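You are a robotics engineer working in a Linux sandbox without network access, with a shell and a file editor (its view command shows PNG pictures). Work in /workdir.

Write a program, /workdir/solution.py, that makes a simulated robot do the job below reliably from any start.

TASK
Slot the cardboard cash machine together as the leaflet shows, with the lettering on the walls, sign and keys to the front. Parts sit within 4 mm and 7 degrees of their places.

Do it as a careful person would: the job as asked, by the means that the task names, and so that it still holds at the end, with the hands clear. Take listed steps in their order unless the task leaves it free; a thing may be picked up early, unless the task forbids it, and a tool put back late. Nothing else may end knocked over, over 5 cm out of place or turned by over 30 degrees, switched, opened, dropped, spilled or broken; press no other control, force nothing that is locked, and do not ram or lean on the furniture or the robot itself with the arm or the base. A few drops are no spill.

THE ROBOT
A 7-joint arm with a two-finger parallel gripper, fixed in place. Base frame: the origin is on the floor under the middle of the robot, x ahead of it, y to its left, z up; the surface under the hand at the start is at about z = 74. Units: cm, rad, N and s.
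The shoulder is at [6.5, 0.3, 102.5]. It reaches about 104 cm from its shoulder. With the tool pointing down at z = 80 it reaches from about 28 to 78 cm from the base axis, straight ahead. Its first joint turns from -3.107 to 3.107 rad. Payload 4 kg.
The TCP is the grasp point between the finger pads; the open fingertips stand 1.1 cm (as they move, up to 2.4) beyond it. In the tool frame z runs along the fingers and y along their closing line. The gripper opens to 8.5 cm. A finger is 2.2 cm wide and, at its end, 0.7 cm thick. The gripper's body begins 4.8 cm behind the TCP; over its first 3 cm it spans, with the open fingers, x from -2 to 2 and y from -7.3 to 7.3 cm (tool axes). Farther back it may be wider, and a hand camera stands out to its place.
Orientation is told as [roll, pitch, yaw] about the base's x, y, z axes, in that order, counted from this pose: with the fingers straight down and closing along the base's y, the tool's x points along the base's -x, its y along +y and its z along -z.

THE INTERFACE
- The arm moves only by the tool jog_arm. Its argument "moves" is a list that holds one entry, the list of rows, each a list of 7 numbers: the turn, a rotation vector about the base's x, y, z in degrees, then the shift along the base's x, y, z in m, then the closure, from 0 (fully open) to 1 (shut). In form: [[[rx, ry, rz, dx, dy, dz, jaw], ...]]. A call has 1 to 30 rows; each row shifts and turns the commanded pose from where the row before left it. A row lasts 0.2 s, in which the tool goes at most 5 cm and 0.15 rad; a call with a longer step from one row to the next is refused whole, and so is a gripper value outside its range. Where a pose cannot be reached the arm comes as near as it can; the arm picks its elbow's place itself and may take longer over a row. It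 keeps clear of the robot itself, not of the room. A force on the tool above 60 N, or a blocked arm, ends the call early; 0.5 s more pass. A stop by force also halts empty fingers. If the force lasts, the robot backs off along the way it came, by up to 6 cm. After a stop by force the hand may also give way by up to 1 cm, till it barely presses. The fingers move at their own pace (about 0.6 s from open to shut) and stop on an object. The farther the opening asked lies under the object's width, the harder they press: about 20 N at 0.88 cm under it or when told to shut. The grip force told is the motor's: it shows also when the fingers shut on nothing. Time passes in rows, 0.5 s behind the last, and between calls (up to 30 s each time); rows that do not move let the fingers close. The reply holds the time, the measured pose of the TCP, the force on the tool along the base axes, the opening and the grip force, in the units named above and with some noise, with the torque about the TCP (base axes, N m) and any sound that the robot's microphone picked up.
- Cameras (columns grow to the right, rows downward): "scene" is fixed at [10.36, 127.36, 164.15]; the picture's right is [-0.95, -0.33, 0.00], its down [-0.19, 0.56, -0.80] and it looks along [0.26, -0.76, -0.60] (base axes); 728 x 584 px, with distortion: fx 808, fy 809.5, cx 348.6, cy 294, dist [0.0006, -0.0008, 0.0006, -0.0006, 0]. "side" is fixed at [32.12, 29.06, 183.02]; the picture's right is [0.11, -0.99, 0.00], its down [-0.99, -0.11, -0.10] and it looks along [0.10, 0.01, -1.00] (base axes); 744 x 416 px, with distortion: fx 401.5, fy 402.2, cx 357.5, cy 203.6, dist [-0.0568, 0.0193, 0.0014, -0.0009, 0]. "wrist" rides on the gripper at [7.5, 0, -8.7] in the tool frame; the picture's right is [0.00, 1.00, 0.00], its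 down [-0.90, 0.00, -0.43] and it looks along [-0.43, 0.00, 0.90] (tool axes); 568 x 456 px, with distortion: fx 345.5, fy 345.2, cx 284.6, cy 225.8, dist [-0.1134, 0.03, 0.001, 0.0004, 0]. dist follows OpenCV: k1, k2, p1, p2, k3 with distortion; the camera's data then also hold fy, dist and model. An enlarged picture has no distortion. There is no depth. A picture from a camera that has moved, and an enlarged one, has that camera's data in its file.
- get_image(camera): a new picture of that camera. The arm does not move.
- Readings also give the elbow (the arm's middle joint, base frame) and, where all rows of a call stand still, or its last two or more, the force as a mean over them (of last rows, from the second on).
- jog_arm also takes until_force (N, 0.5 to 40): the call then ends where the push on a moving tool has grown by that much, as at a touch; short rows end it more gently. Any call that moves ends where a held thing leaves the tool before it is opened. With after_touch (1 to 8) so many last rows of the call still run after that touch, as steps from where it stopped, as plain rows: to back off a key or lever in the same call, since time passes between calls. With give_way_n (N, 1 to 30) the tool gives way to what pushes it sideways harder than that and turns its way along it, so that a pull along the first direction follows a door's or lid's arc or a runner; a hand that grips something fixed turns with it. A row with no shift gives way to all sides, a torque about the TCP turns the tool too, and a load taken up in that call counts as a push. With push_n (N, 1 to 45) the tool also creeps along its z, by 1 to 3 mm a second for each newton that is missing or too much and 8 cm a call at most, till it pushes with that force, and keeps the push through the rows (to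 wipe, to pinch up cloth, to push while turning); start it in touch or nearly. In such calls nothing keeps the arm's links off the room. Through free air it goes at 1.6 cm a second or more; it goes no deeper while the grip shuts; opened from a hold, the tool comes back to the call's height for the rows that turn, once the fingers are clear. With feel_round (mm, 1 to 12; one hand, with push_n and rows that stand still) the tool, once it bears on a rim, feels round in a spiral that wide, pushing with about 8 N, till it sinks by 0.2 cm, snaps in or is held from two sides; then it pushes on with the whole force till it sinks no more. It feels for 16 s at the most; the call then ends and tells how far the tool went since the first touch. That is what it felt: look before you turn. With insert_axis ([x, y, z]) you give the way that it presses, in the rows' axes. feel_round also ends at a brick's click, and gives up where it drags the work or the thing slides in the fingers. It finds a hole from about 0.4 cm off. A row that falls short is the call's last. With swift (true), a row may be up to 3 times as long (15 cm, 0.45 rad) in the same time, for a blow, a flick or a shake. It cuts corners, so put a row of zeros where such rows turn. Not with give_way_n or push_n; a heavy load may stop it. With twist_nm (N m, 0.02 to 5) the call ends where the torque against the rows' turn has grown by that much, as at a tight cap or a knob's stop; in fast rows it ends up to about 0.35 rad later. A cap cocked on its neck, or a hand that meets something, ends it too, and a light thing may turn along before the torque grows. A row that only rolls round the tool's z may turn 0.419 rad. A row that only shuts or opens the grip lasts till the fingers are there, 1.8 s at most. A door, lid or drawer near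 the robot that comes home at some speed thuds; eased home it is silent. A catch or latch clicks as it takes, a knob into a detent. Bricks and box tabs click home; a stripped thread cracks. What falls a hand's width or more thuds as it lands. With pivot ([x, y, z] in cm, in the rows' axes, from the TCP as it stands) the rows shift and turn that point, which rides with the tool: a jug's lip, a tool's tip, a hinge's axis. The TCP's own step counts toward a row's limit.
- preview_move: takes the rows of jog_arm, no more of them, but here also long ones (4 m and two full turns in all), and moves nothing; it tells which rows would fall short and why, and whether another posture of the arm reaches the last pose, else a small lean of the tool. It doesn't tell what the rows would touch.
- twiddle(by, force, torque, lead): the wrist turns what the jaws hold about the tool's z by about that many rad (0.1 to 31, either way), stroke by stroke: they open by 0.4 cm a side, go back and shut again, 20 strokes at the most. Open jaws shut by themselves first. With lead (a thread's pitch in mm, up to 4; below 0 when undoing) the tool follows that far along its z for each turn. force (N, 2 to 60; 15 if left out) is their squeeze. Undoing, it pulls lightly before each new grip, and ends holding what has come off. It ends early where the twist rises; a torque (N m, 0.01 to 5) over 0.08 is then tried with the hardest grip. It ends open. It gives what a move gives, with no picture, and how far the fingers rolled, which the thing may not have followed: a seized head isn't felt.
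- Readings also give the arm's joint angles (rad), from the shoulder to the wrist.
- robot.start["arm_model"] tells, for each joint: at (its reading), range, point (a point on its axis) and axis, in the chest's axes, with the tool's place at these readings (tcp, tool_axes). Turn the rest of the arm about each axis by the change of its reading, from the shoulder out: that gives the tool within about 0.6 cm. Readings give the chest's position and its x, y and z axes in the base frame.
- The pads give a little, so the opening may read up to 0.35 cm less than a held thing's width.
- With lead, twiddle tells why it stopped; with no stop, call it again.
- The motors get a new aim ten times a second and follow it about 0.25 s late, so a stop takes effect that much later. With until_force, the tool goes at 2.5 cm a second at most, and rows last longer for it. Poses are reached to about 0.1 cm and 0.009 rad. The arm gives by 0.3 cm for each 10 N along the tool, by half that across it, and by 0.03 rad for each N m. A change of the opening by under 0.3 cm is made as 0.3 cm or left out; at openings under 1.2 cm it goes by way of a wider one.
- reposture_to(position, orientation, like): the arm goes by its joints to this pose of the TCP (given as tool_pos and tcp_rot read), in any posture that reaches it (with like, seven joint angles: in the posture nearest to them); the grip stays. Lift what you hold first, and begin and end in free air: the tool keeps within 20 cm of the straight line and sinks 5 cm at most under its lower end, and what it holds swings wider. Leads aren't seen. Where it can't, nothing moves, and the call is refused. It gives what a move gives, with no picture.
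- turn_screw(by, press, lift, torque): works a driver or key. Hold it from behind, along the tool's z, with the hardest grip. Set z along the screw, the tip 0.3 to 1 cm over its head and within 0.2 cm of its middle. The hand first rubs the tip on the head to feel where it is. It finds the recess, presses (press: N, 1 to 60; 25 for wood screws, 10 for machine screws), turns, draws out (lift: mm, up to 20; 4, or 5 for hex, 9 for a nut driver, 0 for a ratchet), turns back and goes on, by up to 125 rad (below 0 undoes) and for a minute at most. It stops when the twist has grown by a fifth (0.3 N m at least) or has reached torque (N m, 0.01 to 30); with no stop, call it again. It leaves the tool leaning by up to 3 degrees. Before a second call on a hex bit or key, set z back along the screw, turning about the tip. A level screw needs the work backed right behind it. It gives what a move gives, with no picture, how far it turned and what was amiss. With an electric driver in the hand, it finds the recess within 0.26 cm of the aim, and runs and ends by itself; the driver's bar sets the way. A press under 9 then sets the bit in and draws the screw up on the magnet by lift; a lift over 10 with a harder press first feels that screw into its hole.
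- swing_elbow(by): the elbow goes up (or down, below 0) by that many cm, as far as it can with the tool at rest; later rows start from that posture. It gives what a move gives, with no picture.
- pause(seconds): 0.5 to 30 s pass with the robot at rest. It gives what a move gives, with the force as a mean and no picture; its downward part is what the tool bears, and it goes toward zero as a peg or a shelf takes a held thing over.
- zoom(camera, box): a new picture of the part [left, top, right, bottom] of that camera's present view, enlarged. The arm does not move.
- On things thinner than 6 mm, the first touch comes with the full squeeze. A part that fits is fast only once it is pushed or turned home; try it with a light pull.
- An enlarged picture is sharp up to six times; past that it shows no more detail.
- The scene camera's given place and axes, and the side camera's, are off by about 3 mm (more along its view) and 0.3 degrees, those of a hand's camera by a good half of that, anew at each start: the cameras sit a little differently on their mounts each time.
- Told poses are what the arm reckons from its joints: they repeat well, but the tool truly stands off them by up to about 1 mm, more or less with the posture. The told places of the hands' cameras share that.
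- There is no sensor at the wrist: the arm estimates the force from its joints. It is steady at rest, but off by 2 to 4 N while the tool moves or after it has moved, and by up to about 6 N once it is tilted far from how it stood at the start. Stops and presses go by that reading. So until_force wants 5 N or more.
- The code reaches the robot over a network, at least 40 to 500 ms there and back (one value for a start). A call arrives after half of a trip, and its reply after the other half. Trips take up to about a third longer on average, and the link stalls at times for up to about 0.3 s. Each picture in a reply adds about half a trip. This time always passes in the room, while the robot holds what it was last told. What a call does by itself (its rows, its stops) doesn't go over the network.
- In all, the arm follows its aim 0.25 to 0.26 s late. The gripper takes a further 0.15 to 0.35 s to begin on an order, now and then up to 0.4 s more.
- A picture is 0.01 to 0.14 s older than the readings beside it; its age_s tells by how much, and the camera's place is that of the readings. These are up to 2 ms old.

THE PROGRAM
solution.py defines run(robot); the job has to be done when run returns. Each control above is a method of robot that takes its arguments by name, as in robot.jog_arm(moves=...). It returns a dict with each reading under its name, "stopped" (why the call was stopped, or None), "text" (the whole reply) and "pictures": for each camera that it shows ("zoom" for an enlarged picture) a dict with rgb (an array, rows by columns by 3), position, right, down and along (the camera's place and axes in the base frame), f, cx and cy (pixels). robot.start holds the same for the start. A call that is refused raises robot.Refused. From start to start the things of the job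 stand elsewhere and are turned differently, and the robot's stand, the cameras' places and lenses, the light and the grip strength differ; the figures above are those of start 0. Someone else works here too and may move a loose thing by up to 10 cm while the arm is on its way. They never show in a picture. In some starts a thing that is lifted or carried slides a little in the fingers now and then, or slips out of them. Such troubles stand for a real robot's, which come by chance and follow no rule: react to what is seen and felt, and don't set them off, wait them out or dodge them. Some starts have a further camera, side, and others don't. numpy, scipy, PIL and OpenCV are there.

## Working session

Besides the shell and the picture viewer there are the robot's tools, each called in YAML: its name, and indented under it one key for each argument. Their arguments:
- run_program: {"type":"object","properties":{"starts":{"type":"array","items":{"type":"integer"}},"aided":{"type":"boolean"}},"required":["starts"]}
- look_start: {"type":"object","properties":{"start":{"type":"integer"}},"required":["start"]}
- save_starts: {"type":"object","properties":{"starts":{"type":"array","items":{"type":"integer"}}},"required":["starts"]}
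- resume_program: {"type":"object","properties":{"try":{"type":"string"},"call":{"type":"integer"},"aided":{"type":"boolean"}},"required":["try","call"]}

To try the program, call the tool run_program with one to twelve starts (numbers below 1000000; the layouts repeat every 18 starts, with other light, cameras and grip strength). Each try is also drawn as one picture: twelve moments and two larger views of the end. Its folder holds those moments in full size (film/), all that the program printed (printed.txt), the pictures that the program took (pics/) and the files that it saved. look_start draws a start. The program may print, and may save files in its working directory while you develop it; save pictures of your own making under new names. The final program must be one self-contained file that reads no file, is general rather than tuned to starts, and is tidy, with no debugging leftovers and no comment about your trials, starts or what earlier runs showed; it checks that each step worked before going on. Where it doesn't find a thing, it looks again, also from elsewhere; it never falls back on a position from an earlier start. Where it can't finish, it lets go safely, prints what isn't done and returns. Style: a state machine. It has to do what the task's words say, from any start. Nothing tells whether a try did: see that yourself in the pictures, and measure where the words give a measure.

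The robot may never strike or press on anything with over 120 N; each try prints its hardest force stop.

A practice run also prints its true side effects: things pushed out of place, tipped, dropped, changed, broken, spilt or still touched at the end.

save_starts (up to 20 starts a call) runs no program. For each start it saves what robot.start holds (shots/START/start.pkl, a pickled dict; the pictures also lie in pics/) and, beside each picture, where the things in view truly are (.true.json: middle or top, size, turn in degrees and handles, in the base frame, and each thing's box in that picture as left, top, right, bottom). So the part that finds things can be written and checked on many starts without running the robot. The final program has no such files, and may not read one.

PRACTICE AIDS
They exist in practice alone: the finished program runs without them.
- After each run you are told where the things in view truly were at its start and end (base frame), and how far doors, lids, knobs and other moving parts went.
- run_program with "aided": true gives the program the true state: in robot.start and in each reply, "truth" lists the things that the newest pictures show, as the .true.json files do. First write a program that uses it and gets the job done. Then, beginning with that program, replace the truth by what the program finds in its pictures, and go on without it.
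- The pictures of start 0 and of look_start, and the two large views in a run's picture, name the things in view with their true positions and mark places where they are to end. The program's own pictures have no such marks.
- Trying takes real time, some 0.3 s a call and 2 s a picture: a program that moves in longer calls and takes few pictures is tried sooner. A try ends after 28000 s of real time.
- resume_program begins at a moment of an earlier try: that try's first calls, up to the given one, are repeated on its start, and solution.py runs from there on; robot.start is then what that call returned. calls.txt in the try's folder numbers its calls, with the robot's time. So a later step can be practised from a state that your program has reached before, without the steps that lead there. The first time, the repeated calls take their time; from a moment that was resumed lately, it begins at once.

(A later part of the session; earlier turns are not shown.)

```bash
cd /workdir && cat src/a_geom.py src/b_parts.py
```

```text
from functools import cached_property, lru_cache
from itertools import compress

import cv2
import numpy as np
from scipy.linalg import block_diag
from scipy.ndimage import maximum_filter1d
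from scipy.optimize import least_squares
from scipy.spatial.transform import Rotation
from scipy.special import expit

# ----------------------------------------------------------------------------
# Poses (4 x 4, cm) and solids
# ----------------------------------------------------------------------------

X, Y, Z = np.eye(3)
norm = np.linalg.norm


def unit(v):
    v = np.asarray(v, float)
    return v / np.maximum(norm(v, axis=-1, keepdims=True), 1e-12)


def thinned(rows, most):
    return rows[np.linspace(0, len(rows) - 1, most).astype(int)] if len(rows) > most else rows


def pose(p=(0, 0, 0), R=None):
    T = np.eye(4)
    T[:3, 3] = p
    if R is not None:
        T[:3, :3] = R
    return T


def turn(axis, degrees):
    return Rotation.from_rotvec(unit(axis) * np.radians(degrees)).as_matrix()


def inv(T):
    return pose(-T[:3, :3].T @ T[:3, 3], T[:3, :3].T)


def apply(T, points):
    return np.asarray(points, float) @ T[:3, :3].T + T[:3, 3]


def step(d):
    """The pose of a shift and a rotation vector, given as six numbers."""
    return pose(d[:3], Rotation.from_rotvec(d[3:]).as_matrix())


def unstep(T):
    return np.r_[T[:3, 3], Rotation.from_matrix(T[:3, :3]).as_rotvec()]


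def shifted(T, d):
    return pose(d) @ T


def apart(A, B):
    """The distance (cm) and the angle (degrees) between two poses."""
    d = unstep(inv(A) @ B)
    return norm(d[:3]), np.degrees(norm(d[3:]))


def between(A, B, share):
    """The pose that lies this share of the straight way from A to B."""
    return A @ step(unstep(inv(A) @ B) * share)


def spread(shift, degrees, axes=None, pivot=(0, 0, 0)):
    """A 6 x 6 basis of likely pose errors, along and about axes through a pivot."""
    axes = np.eye(3) if axes is None else axes
    B = np.zeros((6, 6))
    B[:3, :3] = axes * np.broadcast_to(shift, 3)
    B[3:, 3:] = axes * np.radians(np.broadcast_to(degrees, 3))
    B[:3, 3:] = np.cross(pivot, B[3:, 3:].T).T
    return B


def rect(u, v, width, height):
    w, h = width / 2, height / 2
    return [(u - w, v - h), (u + w, v - h), (u + w, v + h), (u - w, v + h)]


def circle(u, v, diameter, sides=28):
    a = np.arange(sides) * 2 * np.pi / sides
    return np.c_[u + diameter / 2 * np.cos(a), v + diameter / 2 * np.sin(a)]


def rounded(u, v, width, height, radius):
    a = np.radians([0, 30, 60, 90])
    corners = rect(u, v, width - 2 * radius, height - 2 * radius)
    return [(x + radius * np.cos(b), y + radius * np.sin(b))
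            for k, (x, y) in enumerate(corners) for b in a + np.pi * (1 + k / 2)]


class Prism:
    """An outline with holes, drawn out from lo to hi along the axis 'x', 'y' or 'z'.

    The outline's coordinates are the two other axes, in alphabetical order.
    rims: which of its two ends have edges that show.
    """

    def __init__(self, axis, lo, hi, outline, holes=(), colour='card', rims=(True, True)):
        k = 'xyz'.index(axis)
        self.axes = np.eye(3)[[i for i in range(3) if i != k] + [k]]
        self.lo, self.hi, self.colour, self.rims = lo, hi, colour, rims
        starts, ends, before = [], [], []
        for i, loop in enumerate([outline, *holes]):
            a = np.array(loop, float)
            if (cv2.contourArea(a.astype(np.float32), True) > 0) != (i == 0):
                a = a[::-1]
            starts.append(a)
            ends.append(np.roll(a, -1, 0))
            before.append(np.roll(a, 1, 0))
        self.a, self.b, before = np.vstack(starts), np.vstack(ends), np.vstack(before)
        self.out = unit((self.b - self.a)[:, ::-1] * [1, -1])
        self.out_before = unit((self.a - before)[:, ::-1] * [1, -1])
        self.low, self.high = np.r_[self.a.min(0), lo], np.r_[self.a.max(0), hi]

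    def lift(self, uv, w):
        return np.c_[uv, np.broadcast_to(w, len(uv))] @ self.axes

    def encloses(self, uv):
        u, v = uv[:, :1], uv[:, 1:2]
        (au, av), (bu, bv) = self.a.T, self.b.T
        crossing = ((av > v) != (bv > v)) & (u < au + (v - av) * (bu - au) / (bv - av + 1e-12))
        return crossing.sum(1) % 2 == 1

    def gaps(self, points):
        """The distance of each point from the solid, negative inside it."""
        p = points @ self.axes.T
        e = self.b - self.a
        d = p[:, None, :2] - self.a
        t = np.clip((d * e).sum(2) / (e * e).sum(1), 0, 1)
        side = norm(d - t[..., None] * e, axis=2).min(1) * np.where(self.encloses(p), -1, 1)
        cap = np.maximum(self.lo - p[:, 2], p[:, 2] - self.hi)
        return np.hypot(side.clip(0), cap.clip(0)) + np.minimum(np.maximum(side, cap), 0)

    def blocks(self, points, eye):
        """Whether the solid lies between each point and the eye."""
        p = points @ self.axes.T
        d = self.axes @ eye - p
        d[np.abs(d) < 1e-9] = 1e-9
        t = np.sort([(self.low + 0.01 - p) / d, (self.high - 0.01 - p) / d], 0)
        t0, t1 = t[0].max(1).clip(0.04 / norm(d, axis=1)), t[1].min(1).clip(None, 1)
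        hit = t0 < t1
        if hit.any():
            s = p[hit, :2] + t0[hit, None] * d[hit, :2]
            r = (t1 - t0)[hit, None] * d[hit, :2]
            e, g = self.b - self.a, self.a - s[:, None]
            det = r[:, :1] * e[:, 1] - r[:, 1:] * e[:, 0] + 1e-12
            along = (g[..., 0] * e[:, 1] - g[..., 1] * e[:, 0]) / det
            on = (g[..., 0] * r[:, 1:] - g[..., 1] * r[:, :1]) / det
            hit[hit] = self.encloses(s) | ((along > 0) & (along < 1) & (on > 0) & (on < 1)).any(1)
        return hit

    def edges(self, spacing):
        """Points on the convex edges, each with its direction and its two faces' normals."""
        rows = []
        up = self.axes[2]
        a0, a1 = self.lift(self.a, self.lo), self.lift(self.a, self.hi)
        run, out = self.lift(self.b - self.a, 0), self.lift(self.out, 0)
        before = self.lift(self.out_before, 0)
        for i in range(len(self.a)):
            lines = list(compress([(a0[i], run[i], -up, out[i]), (a1[i], run[i], up, out[i])], self.rims))
            if before[i] @ run[i] < 0:
                lines.append((a0[i], a1[i] - a0[i], before[i], out[i]))
            for start, d, n1, n2 in lines:
                n = max(1, round(norm(d) / spacing))
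                rows += [(start + d * (j + 0.5) / n, unit(d), n1, n2) for j in range(n)]
        return np.array(rows)

    def skin(self, spacing):
        """Points on the faces, each with its normal."""
        n = np.maximum(2, np.round((self.high - self.low) / spacing)).astype(int)
        u, v, w = (self.low[i] + (np.arange(n[i]) + 0.5) / n[i] * (self.high - self.low)[i]
                   for i in range(3))
        uv = np.stack(np.meshgrid(u, v), -1).reshape(-1, 2)
        uv = uv[self.encloses(uv)]
        rows = [(p, s * self.axes[2]) for h, s in ((self.lo, -1), (self.hi, 1))
                for p in self.lift(uv, h)]
        ends = np.cumsum(norm(self.b - self.a, axis=1))
        for s in np.arange(spacing / 2, ends[-1], spacing):
            i = np.searchsorted(ends, s)
            at = self.b[i] - unit(self.b[i] - self.a[i]) * (ends[i] - s)
            rows += [(np.r_[at, h] @ self.axes, np.r_[self.out[i], 0] @ self.axes) for h in w]
        return np.array(rows)


def box(x, y, z, colour='card'):
    return Prism('z', z[0], z[1], rect(np.mean(x), np.mean(y), np.ptp(x), np.ptp(y)), colour=colour)


def soft_box(middle, size, radius, colour):
    """The three prisms that make up a box with rounded edges."""
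    return [Prism(axis, middle[k] - size[k] / 2 + radius, middle[k] + size[k] / 2 - radius,
                  rounded(*np.delete(middle, k), *np.delete(size, k), radius), colour=colour, rims=(False, False))
            for k, axis in enumerate('xyz')]


class Shape:
    """A rigid body made of prisms. Each prism in `paint` colours the surface within it."""

    def __init__(self, *prisms, spacing=0.3, paint=()):
        self.prisms, self.spacing, self.paint = prisms, spacing, paint
        self.corners = np.vstack([p.lift(p.a, h) for p in prisms for h in (p.lo, p.hi)])
        self.low, self.high = self.corners.min(0), self.corners.max(0)

    @cached_property
    def edges(self):
        return np.vstack([self.exposed(p, p.edges(self.spacing)) for p in self.prisms])

    @cached_property
    def skin(self):
        """Points on the surface with their normals, and the names of their colours."""
        skins = [self.exposed(p, p.skin(2 * self.spacing)) for p in self.prisms]
        rows = np.vstack(skins)
        colours = np.array([p.colour for p, s in zip(self.prisms, skins) for _ in s], object)
        for patch in self.paint:
            colours[patch.gaps(rows[:, 0]) < 0] = patch.colour
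        return rows, colours

    def exposed(self, prism, rows):
        for other in self.prisms:
            if other is not prism:
                rows = rows[other.gaps(rows[:, 0]) > -0.01]
        return rows

    def gaps(self, T, points, within=2.0):
        """The points' distances from the body at the pose T, told up to a limit."""
        p = apply(inv(T), points)
        gap = np.full(len(p), within)
        close = np.flatnonzero(((p > self.low - within) & (p < self.high + within)).all(1))
        for prism in self.prisms if len(close) else ():
            q = p[close] @ prism.axes.T
            near = close[((q > prism.low - within) & (q < prism.high + within)).all(1)]
            if len(near):
                gap[near] = np.minimum(gap[near], prism.gaps(p[near]))
        return gap

    def blocks(self, T, points, eye):
        back = inv(T)
        p, eye = apply(back, points), apply(back, eye)
        lowest, highest = np.minimum(p.min(0), eye), np.maximum(p.max(0), eye)
        if (lowest > self.high).any() or (highest < self.low).any():
            return np.zeros(len(p), bool)
        return np.any([prism.blocks(p, eye) for prism in self.prisms], 0)


class Group:
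    """Several bodies, each a shape with its pose, taken as one."""

    def __init__(self, bodies):
        self.bodies = list(bodies)
        self.edges = np.vstack([shape.edges @ T[:3, :3].T + np.outer([1, 0, 0, 0], T[:3, 3])
                                for shape, T in self.bodies])

    def blocks(self, T, points, eye):
        return np.any([shape.blocks(T @ at, points, eye) for shape, at in self.bodies], 0)


class Obstacles:
    """Bodies that a moving shape has to keep clear of."""

    def __init__(self, bodies):
        self.bodies = list(bodies)
        self.points = Group(self.bodies).edges[:, 0]
        corners = [apply(T, shape.corners) for shape, T in self.bodies]
        self.low, self.high = (np.array([f(c, 0) for c in corners]) for f in (np.min, np.max))

    def gap(self, shape, T, within):
        """The least distance of the shape at the pose T from them, told up to a limit."""
        corners = apply(T, shape.corners)
        low, high = corners.min(0) - within, corners.max(0) + within
        near = self.points[((self.points > low) & (self.points < high)).all(1)]
        gap = shape.gaps(T, near, within).min(initial=within)
        for i in np.flatnonzero(((self.high > low) & (self.low < high)).all(1)):
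            body, at = self.bodies[i]
            gap = min(gap, body.gaps(at, corners, within).min())
        return gap

    def gaps(self, points, within):
        """The points' distances from them, told up to a limit."""
        flat = points.reshape(-1, 3)
        return np.min([shape.gaps(T, flat, within) for shape, T in self.bodies], 0).reshape(points.shape[:-1])

# ----------------------------------------------------------------------------
# The kit. Its frame: origin in the middle of the base's top, x to the back,
# y to the left. Each part has these axes when it sits in its place.
# ----------------------------------------------------------------------------

MAT, TABLE = -1.8, -2.6
BOARD = 0.3


def notch(u, edge, end, width=0.68):
    """A slot with a flared mouth, for an outline that runs along `edge` toward lower u."""
    w, flare = width / 2, edge + 0.5 * np.sign(end - edge)
    return [(u + w + 0.2, edge), (u + w, flare), (u + w, end),
            (u - w, end), (u - w, flare), (u - w - 0.2, edge)]


def tab(u, edge, end, width):
    """A tab with cut corners, for an outline that runs along `edge` toward lower u."""
    w, cut = width / 2, end - 0.4 * np.sign(end - edge)
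    return [(u + w, edge), (u + w, cut), (u + w - 0.2, end),
            (u - w + 0.2, end), (u - w, cut), (u - w, edge)]


def cross_wall(height, slots, holes=()):
    h = height / 2
    outline = [(10.2, -h), *notch(8.5, -h, slots - h), *notch(-8.5, -h, slots - h),
               (-10.2, -h), (-10.2, h), (10.2, h)]
    return Shape(Prism('x', -BOARD, BOARD, outline, holes))


BASE_SLOTS = [rect(x, y, 3.06, 0.65) for x in (-4.2, 4.2) for y in (-8.5, 8.5)] \
    + [rect(-2.25, y, 5.06, 0.65) for y in (6.8, -0.45)]
POCKETS = {'red': (4.5, -4.03, 1.82, 2.75), 'yellow': (-2.82, -3.15, 6.3, 2.31),
           'blue': (-2.82, -6.35, 6.3, 1.92)}
PEG = (4.8, 3.0)
BASE = Shape(Prism('z', -0.6, 0, rounded(0, 0, 17.65, 22.43, 0.5),
                   BASE_SLOTS + [rect(*p) for p in POCKETS.values()]),
             Prism('z', 0, 3.6, circle(*PEG, 0.6, 16), rims=(True, False)))
PAINTED_RINGS = [Prism('z', 0, 0.002, rounded(x, y, w + 0.54, h + 0.54, 0.5), rims=(False, True))
                 for x, y, w, h in POCKETS.values()]
BASE.edges = np.vstack([BASE.edges[BASE.edges[:, 0, 2] > -0.01], *(ring.edges(0.3) for ring in PAINTED_RINGS)])

BATTERY = Shape(Prism('z', -2.38, 2.0, rounded(0, 0, 1.7, 2.6, 0.2), colour='red'),
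                *(Prism('z', 2.0, 2.4, circle(0, y, 0.7, 12), colour='any', rims=(False, False))
                  for y in (-0.65, 0.65)), spacing=0.15, paint=[box((-1, 1), (-2, 2), (1, 3), 'any')])
MOTOR = Shape(*soft_box((-1.26, 0, 0), (3.63, 2.2, 1.9), 0.2, 'yellow'),
              Prism('x', 0.555, 2.63, circle(0, 0, 1.92), colour='metal'),
              Prism('x', 2.63, 3.08, circle(0, 0, 1.92), colour='metal', rims=(False, True)), spacing=0.15)
ROLL = Shape(Prism('z', -1.5, 1.5, circle(0, 0, 2.43), [circle(0, 0, 0.8, 16)], 'white'), spacing=0.15)
SLEEVE = Shape(Prism('z', -2.7, 2.7, rect(0, 0, 6.2, 1.8), [rect(0, 0, 5.15, 0.55)]), spacing=0.2,
               paint=[box((-4, 4), (-1, 1), (2.65, 3), 'blue')])
MONEY = Shape(box((-4, 4), (-2.6, 2.6), (-0.6, 0.6), 'mint'), spacing=0.2,
              paint=[box((-0.8, 0.8), (-3, 3), (-1, 1), 'any')])
KEYS = Shape(Prism('z', -0.3, 0.6, rounded(0, 0, 4.4, 5.6, 0.3)),
             Prism('z', -0.6, -0.28, rounded(0, 0, 4.2, 5.4, 0.3), rims=(True, False)),
             *(Prism('z', 0.6, 0.602, rounded(x, y, 1.25, 1.15, 0.3), rims=(False, True))
               for x in (-1.35, 0, 1.35) for y in (-0.5, 0.75, 2)),
             spacing=0.2, paint=[box((-1.9, 0.3), (-2.5, -1.5), (0.55, 1), 'green')])
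BEARER = Shape(Prism('y', -BOARD, BOARD, [
    (3.6, 2.6), *notch(2.2, 2.6, 0.65, 0.66), *notch(-2.2, 2.6, 0.65, 0.66), (-3.6, 2.6),
    (-3.6, -1.4), *tab(0, -1.4, -2.55, 5.0)[::-1], (3.6, -1.4)]), spacing=0.15)
ROLLER = Shape(Prism('y', -4.4, 4.4, circle(0, 0, 0.6, 16)), Prism('y', -3.15, 3.15, circle(0, 0, 1.66)),
               *(Prism('y', y - 0.42, y + 0.42, circle(0, 0, 1.8), colour='red')
                 for y in 1.22 * np.arange(-2, 3)), spacing=0.2)
SIDE = Shape(Prism('y', -BOARD, BOARD, np.add((0, -6.92), [
    (7.8, 14), *notch(6.6, 14, 11), *tab(4.8, 14, 15, 1.6), *notch(3, 14, 11), (1.8, 14), (1.8, 6),
    *tab(-2.5, 6, 7, 2.4), *notch(-6.6, 6, 3), (-7.8, 6), (-7.8, 0),
    *tab(-4.2, 0, -1.15, 3)[::-1], *tab(4.2, 0, -1.15, 3)[::-1], (7.8, 0)])), spacing=0.2)
FRONT = cross_wall(6, 3, [rect(3.2, 0.48, 5.8, 0.75)])
BACK = cross_wall(14, 11)
SCREEN = cross_wall(8, 5)
KNOB = (0.2, 5.8)
DECK_HOLES = [rect(0.65, y, 2.52, 0.74) for y in (-8.5, 8.5)] + [rect(0.35, -6.35, 5.2, 0.5)]
DECK = Shape(Prism('z', -0.3, 0.3, rect(0, 0, 9.3, 20.4), DECK_HOLES + [rect(0.15, 0.5, 4.52, 5.72)]),
             Prism('z', -0.28, 0, rect(0.15, 0.5, 4.7, 5.9), rims=(False, False)),
             Prism('z', 0.3, 1.8, circle(*KNOB, 1.8), rims=(True, False)))
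CARD = Shape(Prism('y', -0.15, 0.15, [(-2.5, 4.1), (2.5, 4.1), *tab(0, 0, -4.1, 5)[1:-1]], colour='purple'),
             spacing=0.15)
ROOF = Shape(Prism('z', -0.3, 0.3, rect(0, 0, 5.8, 20.4),
                   [rect(0, y, 1.72, 0.74) for y in (-8.5, 8.5)] + [rect(0, 0, 0.65, 4.05)]))
SIGN = Shape(Prism('x', -BOARD, BOARD, [(4.5, -1.12), *tab(0, -1.12, -2.27, 4), (-4.5, -1.12),
                                        (-4.5, 2.28), (4.5, 2.28)], colour='orange'), spacing=0.2)


def rails(x, y, axis, length, gap=0.36):
    """The two low rails between which a panel stands."""
    spans = [((-length / 2, length / 2), s * np.array([gap, gap + 0.8])) for s in (-1, 1)]
    return [box(x + np.array(u), y + np.array(v), (MAT, MAT + 0.9))
            for u, v in (s if axis == 'x' else s[::-1] for s in spans)]


FIXTURES = Shape(
    box((-8.8, 8.8), (-11.2, 11.2), (MAT, -0.6)),
    *(box((s * 8.85, s * 9.7), (-6.6, 6.6), (MAT, -0.9)) for s in (-1, 1)),
    *(box((-5.2, 5.2), (s * 11.25, s * 12.1), (MAT, -0.9)) for s in (-1, 1)),
    *(r for x in (0, 5, 10) for r in rails(x, -29, 'y', 16.4)),
    *(r for y in (25.3, 29.5) for r in rails(-15, y, 'x', 5.8)),
    *(r for y in (34, 38.5) for r in rails(-12, y, 'x', 12.5)),
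    *rails(-6.1, 19, 'y', 7.2), *rails(-15.4, -32.4, 'x', 4, 0.2),
    *(box((x - 0.85, x + 0.85), (y - 0.3, y + 0.3), (MAT, 0)) for x in (-18, -13) for y in (13.7, 21.3)),
    spacing=0.6)
CUTTING_MAT = Shape(box((-21.3, 12.1), (-40.9, 40.7), (TABLE, MAT)), spacing=0.6)
TABLE_TOP = box((-40, 60), (-90, 90), (TABLE - 5, TABLE))
LEAFLET = Prism('y', -22, 24, [(17, TABLE), (30, 30), (45, TABLE)])
WALL = box((-70, 60), (-75, -63), (TABLE, 70))
CLOTHS = [box((5, 25), (45, 62), (TABLE, 6.5)), box((5, 30), (-62, -42), (TABLE, 0.5))]
ROOM = Shape(TABLE_TOP, LEAFLET, WALL, *CLOTHS, spacing=3)


def faces(axes, size, middle=(0, 0, 0)):
    """Pinches across a block. A pinch is the prism between the pads, with its pose on the part."""
    return [(Prism('xyz'[k], -size[k] / 2, size[k] / 2, rect(0, 0, *np.delete(size, k) - 0.2)), pose(middle))
            for k in map('xyz'.index, axes)]


def diameters(diameter, height, middle=(0, 0, 0)):
    """Pinches across an upright cylinder."""
    prism = Prism('y', -diameter / 2, diameter / 2, rect(0, 0, 0.3, height - 0.2))
    return [(prism, pose(middle, turn(Z, a))) for a in range(0, 180, 20)]


class Part:
    """A part of the kit.

    place: where its middle belongs. gates: the heights above that at which it has to find an
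    opening, each with how far it may then be off along x and y. hosts: the parts that take it.
    rack: where the kit has it standing, if it has a rack. pinches: how it can be held, by
    default by its faces. twins: turns that leave it the same. entry: the height from which it
    goes straight down, by default its first gate. shy: how far to the front of its place it
    comes down, to pass a wall. detour: a way in that spares the arm's reach.
    """

    def __init__(self, name, shape, place, gates, hosts=(), rack=None, pinches=None,
                 twins=(np.eye(3),), entry=None, shy=0.0, detour=None):
        self.name, self.shape, self.place, self.gates, self.hosts = name, shape, pose(place), gates, hosts
        self.rack = None if rack is None else pose(rack)
        self.pinches = pinches or [(shape.prisms[0], np.eye(4))]
        self.twins, self.shy = [pose(R=R) for R in twins], shy
        self.ways = [np.array([*way, (0, 0, 0)], float) for way in ([(0, 0, entry or max(gates))], detour) if way]


HALF_TURNS = [turn(Z, 0), turn(Z, 180)]
ALL_TURNS = [turn(Z, a) @ turn(X, b) for a in range(0, 360, 60) for b in (0, 180)]
FREE = 9.0
BEARERS, SIDES = ('right bearer', 'left bearer'), ('right side wall', 'left side wall')

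# In the order of the leaflet.
PARTS = [
    Part('battery', BATTERY, (*POCKETS['red'][:2], 1.8), {0.6: (0.08, 0.08)},
         pinches=faces('xy', (1.7, 2.6, 4.4), (0, 0, -0.2)), twins=HALF_TURNS),
    Part('motor', MOTOR, (*POCKETS['yellow'][:2], 0.35), {0.6: (0.08, 0.08)},
         pinches=faces('yz', (3.5, 2.2, 1.9), (-1.25, 0, 0))),
    Part('receipt roll', ROLL, (*PEG, 1.5), {3.6: (0.2, 0.2)}, pinches=diameters(2.4, 3), twins=ALL_TURNS, entry=4),
    Part('card sleeve', SLEEVE, (*POCKETS['blue'][:2], 2.1), {0.6: (0.08, 0.08)},
         pinches=faces('xy', (6.2, 1.8, 5.4)), twins=HALF_TURNS),
    *(Part(name, BEARER, (-2.25, y, 1.4), {1.15: (0.18, 0.07)}, rack=(-15, rack, MAT + 2.55))
      for name, y, rack in zip(BEARERS, (-0.45, 6.8), (25.3, 29.5))),
    *(Part(f'{name} roller', ROLLER, (x, 3.175, 2.35), {1.95: (0.15, 0.12)}, BEARERS, (rack, 17.5, -0.3),
           faces('x', (1.8, 5.8, 0.5))) for name, x, rack in (('back', -0.05, -18), ('front', -4.45, -13))),
    Part('money', MONEY, (-2.1, 3.175, 3.85), {0.75: (0.15, 0.15)}, pinches=faces('xy', (8, 5.2, 1.2)),
         twins=HALF_TURNS),
    *(Part(name, SIDE, (0, y, 6.92), {1.15: (0.18, 0.07)}, rack=(-12, rack, MAT + 8.07))
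      for name, y, rack in zip(SIDES, (-8.5, 8.5), (34, 38.5))),
    Part('front wall', FRONT, (-6.6, 0, 3), {3: (0.15, 0.15)}, SIDES, (0, -29, MAT + 3), entry=6),
    Part('back wall', BACK, (6.6, 0, 7), {11: (FREE, 0.15), 3: (0.15, FREE)}, SIDES, (10, -29, MAT + 7),
         entry=14, detour=[(-2.4, 0, 15), (-2.4, 0, 12), (0, 0, 5.5)]),
    Part('screen', SCREEN, (3, 0, 10), {5: (FREE, 0.15), 3: (0.15, FREE)}, SIDES, (5, -29, MAT + 4), entry=8),
    Part('deck', DECK, (-3.15, 0, 6.3), {1.0: (0.15, 0.09)}, SIDES, (5.8, 28.5, -0.3),
         diameters(1.8, 1.4, (*KNOB, 1)), shy=1.0),
    Part('card', CARD, (-2.82, -6.35, 4.5), {6.2: (0.15, 0.11), 4.4: (0.15, 0.11)}, ('deck',),
         (-15.4, -32.4, MAT + 4.1)),
    Part('key block', KEYS, (-3, 0.5, 6.9), {0.3: (0.08, 0.08)}, ('deck',), pinches=faces('xy', (4.4, 5.6, 1.2))),
    Part('roof', ROOF, (4.8, 0, 14.3), {1.0: (0.18, 0.09)}, SIDES, (-6.7, -29, -0.3),
         faces('x', (5.8, 20.4, 0.6))),
    Part('sign', SIGN, (4.8, 0, 15.72), {1.15: (0.07, 0.18)}, ('roof',), (-6.1, 19, MAT + 2.27)),
]


# ----------------------------------------------------------------------------
# The hand, in the tool's frame
# ----------------------------------------------------------------------------

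OPEN = 8.5


def tip(width):
    """How far the fingertips stand beyond the TCP at this opening."""
    return np.sqrt(5.75 ** 2 - (3.7 - (OPEN - width) / 2) ** 2) - 3.3


def pad_prisms(width):
    t = tip(width)
    outline = [(-1.1, t - 3.75), (1.1, t - 3.75), *rounded(0, t - 1, 2.2, 2, 0.37)[8:]]
    return [Prism('y', *sorted((s * width / 2, s * (width / 2 + 0.64))), outline) for s in (-1, 1)]


def finger_prisms(width):
    h, t = width / 2, tip(width)
    link = np.array([(h + 0.1, t - 3.8), (h + 1.4, t - 3.8), (h + 1.4, t - 4.7), (2, -8), (0.6, -8),
                     (h + 0.1, t - 4.8)])
    outer = np.array([(h + 0.7, t - 3.7), (h + 2.9, t - 4.3), (h + 3.2, t - 4.9), (6.8, t - 9),
                      (6.5, t - 10.3), (3, -9), (h + 0.7, t - 5.2)])
    rib = np.array(rect(h + 1.0, t - 2.4, 0.8, 3.6))
    return pad_prisms(width) + [Prism('x', -x, x, outline * (s, 1)) for s in (-1, 1)
                                for x, outline in ((0.8, rib), (1.7, link), (1.2, outer))]


PALM = [Prism('x', -2, 2, [(-2.2, -4.8), (2.2, -4.8), (4.2, -8), (4.2, -10.2), (-4.2, -10.2), (-4.2, -8)]),
        Prism('z', -33, -10.1, circle(0, 0, 8, 12)), box((-5.4, -3), (-1.7, 1.7), (-12, -8.2)),
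        box((3, 7.7), (-4.6, 4.6), (-16.5, -14))]
EYE = (7.5, 0, -8.7)
LENS = box((3.5, 9.8), (-1.7, 1.7), (-12.2, -8.2))


@lru_cache(None)
def hand(width, lens=True):
    return Shape(*finger_prisms(width), *PALM, *[LENS] * lens)


PADS = Shape(*pad_prisms(OPEN), spacing=0.15)
```

```bash
cd /workdir && cat src/c_vision.py src/f_find.py
```

```text
# ----------------------------------------------------------------------------
# Pictures, and fitting shapes to their edges
# ----------------------------------------------------------------------------

class View:
    """A picture with its camera. `mount` corrects the camera's told pose."""

    def __init__(self, picture, mount=None, hand=()):
        axes = np.array([picture[k] for k in ('right', 'down', 'along')], float).T
        self.told = pose(picture['position'], Rotation.from_matrix(axes).as_matrix())
        self.T = self.told if mount is None else self.told @ mount
        self.f = np.array([picture['f'], picture.get('fy', picture['f'])])
        self.centre = np.array([picture['cx'], picture['cy']])
        self.dist = picture.get('dist')
        self.rgb = cv2.GaussianBlur(np.asarray(picture['rgb'], np.float32), (0, 0), 0.7)
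        self.size = np.array(self.rgb.shape[1::-1])
        self.hand = list(hand)

    @property
    def eye(self):
        return self.T[:3, 3]

    def project(self, points, T=None):
        p = apply(inv(self.T if T is None else T), points)
        xy = p[..., :2] / np.maximum(p[..., 2:], 1e-3)
        if self.dist is not None:
            k1, k2, p1, p2 = self.dist[:4]
            x, y = xy[..., 0], xy[..., 1]
            r2 = np.minimum(x * x + y * y, 2.0)
            xy = xy * (1 + k1 * r2 + k2 * r2 * r2)[..., None] + np.stack(
                [2 * p1 * x * y + p2 * (r2 + 2 * x * x), p1 * (r2 + 2 * y * y) + 2 * p2 * x * y], -1)
        return xy * self.f + self.centre

    def onto(self, pixels, height):
        """The points at this height that the pixels show."""
        xy = (np.reshape(pixels, (-1, 2)) - self.centre) / self.f
        if self.dist is not None:
            xy = cv2.undistortPoints(xy[:, None], np.eye(3), np.array(self.dist, float))[:, 0]
        rays = np.c_[xy, np.ones(len(xy))] @ self.T[:3, :3].T
        return self.eye + rays * ((height - self.eye[2]) / rays[:, 2:])

    def shows(self, pixels, margin=3):
        return ((pixels > margin) & (pixels < self.size - 1 - margin)).all(-1)

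    def sample(self, pixels, image=None):
        at = np.asarray(pixels, np.float32)
        return cv2.remap(self.rgb if image is None else image, at[..., 0], at[..., 1],
                         cv2.INTER_LINEAR, borderMode=cv2.BORDER_REPLICATE)

    def sees(self, points, bodies):
        """Which points are in the picture and hidden neither by a body nor by the hand."""
        seen = self.shows(self.project(points))
        for shape, T in [*bodies, *self.hand]:
            if seen.any():
                seen[seen] = ~shape.blocks(T, points[seen], self.eye)
        return seen


class Edges:
    """The picture's contrast across each visible edge point of a shape."""

    def __init__(self, view, shape, T, basis, bodies, most):
        self.view = view
        p, along, n1, n2 = shape.edges.transpose(1, 0, 2)
        to_eye = unit(apply(inv(T), view.eye) - p)
        f1, f2 = (n1 * to_eye).sum(1), (n2 * to_eye).sum(1)
        outline = f1 * f2 < 0
        crease = (np.minimum(f1, f2) > 0.12) & ((n1 * n2).sum(1) < 0.75)
        i = np.flatnonzero((outline | crease) & (np.abs((along * to_eye).sum(1)) < 0.97))
        i = thinned(i[view.shows(view.project(apply(T, p[i])))], 3 * most)
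        i = thinned(i[view.sees(apply(T, p[i]), [(shape, T), *bodies])], most)
        self.points = p[i]
        if not len(i):
            return
        self.pixels = view.project(apply(T, self.points))
        tangent = view.project(apply(T, self.points + 0.1 * along[i])) - self.pixels
        self.normals = unit(tangent[:, ::-1] * [1, -1])
        outward = view.project(apply(T, self.points + 0.05 * (n1 + n2)[i])) - self.pixels
        self.normals *= np.where((outward * self.normals).sum(1) < 0, -1, 1)[:, None]
        self.slopes = np.stack([self.offsets(T @ step(b * 0.05), self.pixels) / 0.05
                                for b in basis.T], 1)
        distance = norm(apply(T, self.points) - view.eye, axis=1)
        self.noise = np.hypot(0.5, 0.01 * view.f[0] / distance)
        swell = ((self.pixels - self.pixels.mean(0)) * self.normals).sum(1) * (distance.mean() / 1500) ** 2
        self.flaws = np.c_[self.noise, swell, self.normals * view.f[0] * distance.mean() / 230000]
        self.blur = max(1.0, self.noise.mean())
        self.reach = int(np.clip(3 * np.percentile(norm(self.slopes, axis=1), 90), 6 * self.blur, 90))
        line = self.pixels[:, None] + np.arange(-self.reach - 1, self.reach + 2)[:, None] \
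            * self.normals[:, None]
        profile = np.mean([view.sample(line + s * tangent[:, None]) for s in (-1, -0.5, 0, 0.5, 1)], 0)
        change = norm(profile[:, 2:] - profile[:, :-2], axis=2)
        self.contrast = change / (profile[:, 1:-1].mean(2) + 60) * view.shows(line[:, 1:-1], 1)
        self.response = self.contrast / (self.contrast + 0.12)

    def offsets(self, T, pixels):
        return ((self.view.project(apply(T, self.points)) - pixels) * self.normals).sum(1)

    def score(self, trials, blur):
        """The summed response for each trial error of the pose."""
        r = self.response
        if blur > 1:
            r = cv2.GaussianBlur(maximum_filter1d(r, int(blur) | 1, axis=1), (0, 1), blur / 2)
        at = np.clip(np.rint(self.slopes @ trials.T) + self.reach, 0, 2 * self.reach).astype(int)
        return np.take_along_axis(r, at, 1).sum(0)

    def peaks(self, expected, width):
        """The offset and the strength of the best edge near each expected offset."""
        c = self.contrast
        left, mid, right = c[:, :-2], c[:, 1:-1], c[:, 2:]
        at = np.arange(1, 2 * self.reach) - self.reach \
            + 0.5 * (left - right) / np.minimum(left - 2 * mid + right, -1e-6)
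        strength = self.response[:, 1:-1] * ((mid >= left) & (mid > right) & (mid > 0.035))
        worth = strength * np.exp(-0.5 * ((at - expected[:, None]) / width) ** 2)
        rows, best = np.arange(len(c)), worth.argmax(1)
        return at[rows, best], worth[rows, best]


class Fit:
    """A shape's pose, refined from a guess so that its edges meet those in the views.

    basis: the guess's likely errors, in the shape's frame (see spread).
    support: the share of the visible edge points that found an edge. merit: how well they did.
    strain: how far the pose had to move. doubt: what is left of the basis after the fit.
    seed: above 0, the search sets out from a random pose.
    """

    def __init__(self, shape, guess, basis, views, bodies=(), most=260, seed=0):
        rng = np.random.default_rng(seed)
        total = rng.normal(size=basis.shape[1]) * 0.8 * (seed > 0)
        self.T, self.support, self.merit, self.count, self.doubt = guess @ step(basis @ total), 0.0, 0.0, 0, basis
        self.strain, self.matches = 0.0, []
        for scale in (1.0, 0.25, 0.0):
            sets = [Edges(v, shape, self.T, basis * max(scale, 0.05), bodies, most) for v in views]
            sets = [s for s in sets if len(s.points)]
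            if not sets:
                return
            u = self.search(sets, total, scale, rng) if scale else np.zeros_like(total)
            u = self.settle(sets, u, total, max(scale, 0.05), basis)
            total += u * max(scale, 0.05)
            self.T = self.T @ step(basis @ u * max(scale, 0.05))
        self.strain = 0.002 * total @ total

    @classmethod
    def best(cls, *arguments):
        """The best of several fits that set out from different poses."""
        return max((cls(*arguments, seed=seed) for seed in range(8)), key=lambda fit: fit.merit - fit.strain)

    @staticmethod
    def search(sets, total, scale, rng):
        """Sample poses, ever closer round the best ones."""
        count = sum(len(s.points) for s in sets)
        size = np.median(np.concatenate([norm(s.slopes, axis=1) for s in sets]))
        best = np.zeros((1, len(total)))
        for width in (1.2, 0.5, 0.22, 0.1, 0.05):
            trials = best[rng.integers(len(best), size=700)] + width * rng.normal(size=(700, len(total)))
            trials = np.vstack([best, trials])
            score = sum(s.score(trials, 0.4 * width * size) for s in sets) / count
            score -= 0.004 * ((total + scale * trials) ** 2).sum(1)
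            best = trials[np.argsort(-score)[:24 if width > 0.2 else 6]]
        return best[0]

    def settle(self, sets, u, total, scale, basis):
        """Weighted least squares on the nearest edges.

        Each view may see the shape a little fat, and a far one a little scaled and shifted.
        """
        n, extra = len(u), np.zeros(4 * len(sets))
        own = np.repeat(np.eye(len(sets)), [len(s.points) for s in sets], 0)
        noise = np.concatenate([s.noise for s in sets])
        slopes = np.hstack([np.vstack([s.slopes for s in sets]), block_diag(*(s.flaws for s in sets))])
        trust = 1 / noise ** 2 / (own @ np.maximum(1, own.sum(0) / 50))
        prior = np.r_[np.full(n, scale), extra + 1]
        u = np.r_[u, extra]
        for width in (2.5, 1.8, 1.3, 1.3, 1.3):
            expected = np.split(slopes @ u, np.cumsum(own.sum(0)).astype(int)[:-1])
            found = [s.peaks(e, width * s.blur) for s, e in zip(sets, expected)]
            at, worth = (np.concatenate(v) for v in zip(*found))
            weighted = slopes.T * worth * trust
            hessian = weighted @ slopes + np.diag(prior ** 2)
            u = np.linalg.solve(hessian, weighted @ at - np.r_[scale * total, extra])
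        self.count, self.support, self.merit = len(at), np.mean(worth > 0.15), worth.mean()
        self.doubt = basis * scale @ np.linalg.cholesky(np.linalg.inv(hessian)[:n, :n])
        self.matches = [(s.view, s.points, s.pixels + s.normals * a[:, None], s.normals, w)
                        for s, (a, w) in zip(sets, found)]
        return u[:n]


def calibrate(sightings, T, pads):
    """The base's pose and the correction of the hand camera's mount.

    sightings: (view, fit) of the base from several sides; pads: (view, fit, tool pose).
    """
    def error(view, fit, body, mount, shift, degrees):
        d = unstep(inv(fit.T) @ view.T @ inv(view.told @ mount) @ body)
        noise = np.hstack([fit.doubt, spread(shift, degrees, pivot=apply(inv(fit.T), view.eye))])
        return np.linalg.solve(np.linalg.cholesky(noise @ noise.T), d)

    def misfit(d):
        body, mount = T @ step(d[:6]), step(d[6:])
        return np.concatenate([*(error(v, f, body, mount, 0.05, 0.06) for v, f in sightings),
                               *(error(v, f, tool, mount, 0.015, 0.1) for v, f, tool in pads),
                               unstep(body)[3:5] / 0.0005, d[6:9] / 0.3, d[9:] / 0.005])

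    d = least_squares(misfit, np.zeros(12), loss='soft_l1', f_scale=2, x_scale=[1, 1, 1, .03, .03, .03] * 2).x
    return T @ step(d[:6]), step(d[6:])



# ----------------------------------------------------------------------------
# Finding things
# ----------------------------------------------------------------------------

def racked():
    """The kit as it is laid out on its mat, in its own frame."""
    return [(BASE, np.eye(4)), (CUTTING_MAT, np.eye(4)), *((p.shape, p.rack) for p in PARTS if p.rack is not None)]


def find_kit(view):
    """The kit's rough pose, from the blue mat with the brown base on it."""
    xs, ys = np.arange(-70.0, 130), np.arange(-130.0, 130)
    ground = np.stack([*np.meshgrid(xs, ys), np.full((len(ys), len(xs)), SURFACE + 1.5)], -1)
    pixels = view.project(ground)
    rgb = view.sample(pixels) + 8
    blue = np.log(rgb[..., 2] / rgb[..., 0])
    shown = view.shows(pixels)
    blue = (shown & (blue > np.mean(np.percentile(blue[shown], (80, 99.3))))).astype(np.float32)
    around = np.stack([*np.meshgrid(np.arange(-50.0, 51), np.arange(-50.0, 51)), np.zeros((101, 101))], -1)
    guesses = []
    for heading in range(0, 360, 3):
        p = around @ turn(Z, heading)

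        def inside(shape, margin):
            return ((p > shape.low - margin) & (p < shape.high + margin))[..., :2].all(-1)

        template = 3.0 * inside(CUTTING_MAT, 0) - 2.0 * inside(CUTTING_MAT, 8) - 4.0 * inside(BASE, 0)
        _, score, _, (i, j) = cv2.minMaxLoc(cv2.matchTemplate(blue, template.astype(np.float32), cv2.TM_CCORR))
        guesses.append((-score, xs[i + 50], ys[j + 50], heading))
    kit, fits = Group(racked()), []
    for _, x, y, heading in sorted(guesses)[:4]:
        guess = pose((x, y, SURFACE - TABLE), turn(Z, heading))
        rough = Fit(kit, guess, spread((1.5, 1.5, 0.2), (0.1, 0.1, 3)), [view], most=700)
        fits.append(Fit(kit, rough.T, spread(0.3, (0.2, 0.2, 0.4)), [view], most=700))
    return max(fits, key=lambda fit: fit.support)


# Ranges of log(red / green), log(blue / green) and log(brightness), counted from the mat's colour.
COLOURS = {
    'red': ((0.52, 9), (-0.55, 0.25), (-1.3, 9)),
    'yellow': ((0.15, 0.55), (-9, -0.72), (-0.8, 9)),
    'green': ((-0.4, 0.14), (-9, -0.75), (-0.3, 9)),
    'mint': ((-0.05, 0.17), (-0.65, -0.3), (-0.9, 9)),
    'blue': ((-9, -0.1), (-0.1, 0.4), (0.0, 9)),
    'purple': ((0.25, 0.9), (0.1, 9), (-1.2, 9)),
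    'orange': ((0.45, 1.1), (-1.1, -0.45), (-0.9, 9)),
    'card': ((0.22, 0.62), (-0.85, -0.36), (-1.3, 9)),
    'white': ((0.06, 0.33), (-0.38, -0.12), (-0.5, 9)),
    'metal': ((0.08, 0.42), (-0.42, -0.04), (-9, 9)),
}


class Tints:
    """How well each pixel of a view goes with each colour, from -1 to 1."""

    def __init__(self, view, kit, bodies):
        self.view = view
        logs = np.log(view.rgb + 8)
        tone = np.stack([logs[..., 0] - logs[..., 1], logs[..., 2] - logs[..., 1], logs.max(2)], -1)
        ground = apply(kit, grid(CUTTING_MAT.low, CUTTING_MAT.high, 1.0, MAT))
        pixels = view.project(ground)[view.sees(ground, bodies)]
        mat = view.sample(pixels[None], tone)[0] if len(pixels) else np.zeros((0, 3))
        mat = mat[mat[:, 1] - mat[:, 0] > 0.15]
        self.tone = tone - (np.median(mat, 0) if len(mat) > 10 else (-0.14, 0.17, 4.8))
        self.per_cm = view.f[0] / norm(view.onto(view.size / 2, kit[2, 3] + MAT) - view.eye)
        self.maps = {}

    def of(self, colour):
        if colour not in self.maps:
            fits = np.full(self.tone.shape[:2], 0.0)
            if colour in COLOURS:
                low, high = np.array(COLOURS[colour]).T
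                fits = (np.minimum(self.tone - low, high - self.tone).min(2) / 0.04).clip(-1, 1)
            if colour == 'white':
                fits = np.minimum(fits, self.standing_out())
            self.maps[colour] = fits.astype(np.float32)
        return self.maps[colour]

    def standing_out(self):
        """How much brighter each pixel is than any long stretch of the picture that it lies in."""
        light = self.tone[..., 2].astype(np.float32)
        small = cv2.resize(light, None, fx=4 / self.per_cm, fy=4 / self.per_cm, interpolation=cv2.INTER_AREA)
        ground = np.full_like(small, -9)
        for a in np.radians(np.arange(0, 180, 15)):
            dx, dy = round(14 * np.cos(a)), round(14 * np.sin(a))
            line = cv2.line(np.zeros((29, 29), np.uint8), (14 - dx, 14 - dy), (14 + dx, 14 + dy), 1)
            ground = np.maximum(ground, cv2.morphologyEx(small, cv2.MORPH_OPEN, line))
        return ((light - cv2.resize(ground, light.shape[::-1]) - 0.05) / 0.08).clip(-0.1, 1)

    def match(self, shape, poses):
        """For each pose: the share of the shape's skin that shows its colour, less the share that does not."""
        rows, colours = shape.skin
        chosen = thinned(np.flatnonzero(colours != 'any'), 220)
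        (points, normals), colours = rows[chosen].transpose(1, 0, 2), colours[chosen]
        R, p = poses[:, :3, :3], poses[:, :3, 3]
        facing = (np.einsum('nij,ni->nj', R, unit(self.view.eye - p)) @ normals.T).clip(0)
        pixels = self.view.project(points @ R.transpose(0, 2, 1) + p[:, None])
        facing *= self.view.shows(pixels) * np.where(np.isin(colours, ('green', 'blue')), 3, 1)
        return sum((self.view.sample(pixels[:, colours == c], self.of(c)) * facing[:, colours == c]).sum(1)
                   for c in set(colours)) * 4 / len(points)


def grid(low, high, spacing, z):
    x, y = np.meshgrid(*(np.arange(low[i], high[i], spacing) for i in (0, 1)))
    return np.c_[x.ravel(), y.ravel(), np.full(x.size, z)]


ATTITUDES = [np.eye(3), turn(Y, 90), turn(X, 90), turn(Y, -90), turn(X, -90), turn(X, 180)]


def ground_under(points):
    over = [((points > shape.low) & (points < shape.high))[..., :2].all(-1) for shape in (BASE, CUTTING_MAT)]
    return np.select(over, (0.0, MAT), TABLE)


def resting(shape, poses):
    """The poses, in the kit's frame, raised or lowered till the shape touches the base, the mat or the table."""
    points = thinned(shape.edges[:, 0], 240) @ poses[:, :3, :3].transpose(0, 2, 1) + poses[:, None, :3, 3]
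    poses = poses.copy()
    poses[:, 2, 3] += (ground_under(points) - points[..., 2]).max(1)
    return poses


def spots(colour, height, tints, kit, bodies):
    """Free places at a height of the kit's frame that show a colour in the views, the likeliest first."""
    points = apply(kit, grid(CUTTING_MAT.low - 14, CUTTING_MAT.high + 14, 0.5, height))
    total, seen = np.zeros(len(points)), np.zeros(len(points))
    for t in tints:
        fits = t.of(colour).clip(0)
        peak = cv2.GaussianBlur(fits, (0, 0), 0.6 * t.per_cm) - cv2.blur(fits, (int(14 * t.per_cm),) * 2)
        pixels = t.view.project(points)
        shown = t.view.shows(pixels)
        total[shown] += peak[tuple(pixels[shown].astype(int).T[::-1])]
        seen += shown
    worth = total / (seen + 0.7)
    points = points[np.argsort(-worth)[:np.sum(worth > 0.06)]]
    for shape, T in bodies:
        if shape not in (ROOM, CUTTING_MAT):
            points = points[shape.gaps(T, points) > 0.5]
    found = []
    while len(points) and len(found) < 3:
        found.append(apply(inv(kit), points[0]))
        points = points[norm(points - points[0], axis=1) > 3]
    return found


def guesses(shape, attitude, spot, tints, kit):
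    """Resting poses that best cover the shape's colours, with the origin of its attitude near a spot."""
    rng = np.random.default_rng(0)

    def scattered(poses, copies, shift, lean, twist):
        poses = np.repeat(poses, copies, 0)
        turns = rng.normal(size=(len(poses), 3)) * np.radians([lean, lean, twist])
        poses[:, :3, :3] = Rotation.from_rotvec(turns).as_matrix() @ poses[:, :3, :3]
        poses[:, :2, 3] += rng.normal(size=(len(poses), 2)) * shift
        return poses

    found = []
    for heading in range(0, 360, 60):
        poses = (pose(spot, turn(Z, heading)) @ attitude)[None]
        for copies, shift, lean, twist in ((200, 0.9, 3, 20), (15, 0.45, 6, 10), (15, 0.2, 4, 5)):
            poses = resting(shape, np.vstack([poses, scattered(poses, copies, shift, lean, twist)]))
            score = sum(t.match(shape, kit @ poses).clip(0) for t in tints)
            poses = poses[np.argsort(-score)[:8]]
        found.append((score.max(), kit @ poses[0]))
    found.sort(key=lambda f: -f[0])
    return [T for score, T in found[:3] if score > 0.7 * found[0][0]]


def likeness(shape, fit, tints):
    """How well a fitted shape agrees with the views, in its edges and in its colours: about 1 at best."""
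    matches = sorted(t.match(shape, fit.T[None])[0] for t in tints)
    return fit.support * np.interp(np.mean(matches[-2:]), (-0.3, 0.15, 1.5), (0, 0.9, 1.2))


def search(part, tints, kit, bodies):
    """The pose of a part that lies anywhere on or near the mat, or None. Upright is tried first."""
    shape, views, obstacles = part.shape, [t.view for t in tints], Obstacles(bodies)
    rows, colours = shape.skin
    colour = next(c for c in COLOURS if c in colours)
    best, worth = None, 0.55
    for R in ATTITUDES:
        patch = rows[colours == colour, 0] @ R.T
        attitude = pose(-np.r_[patch[:, :2].mean(0), 0], R)
        height = MAT + np.percentile(patch[:, 2], 70) - (shape.corners @ R.T)[:, 2].min()
        for spot in spots(colour, height, tints, kit, bodies):
            for T in guesses(shape, attitude, spot, tints, kit):
                rough = Fit(shape, T, spread(0.25, 6), views, bodies, 120)
                fit = Fit(shape, rough.T, spread(0.1, 3), views, bodies, 120)
                like = likeness(shape, fit, tints)
                if like > worth and obstacles.gap(shape, fit.T, 0.1) > -0.4:
                    best, worth = fit.T, like
            if worth > 0.82:
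                return best
        worth += 0.05 * (best is not None and R is ATTITUDES[0])
    return best
```

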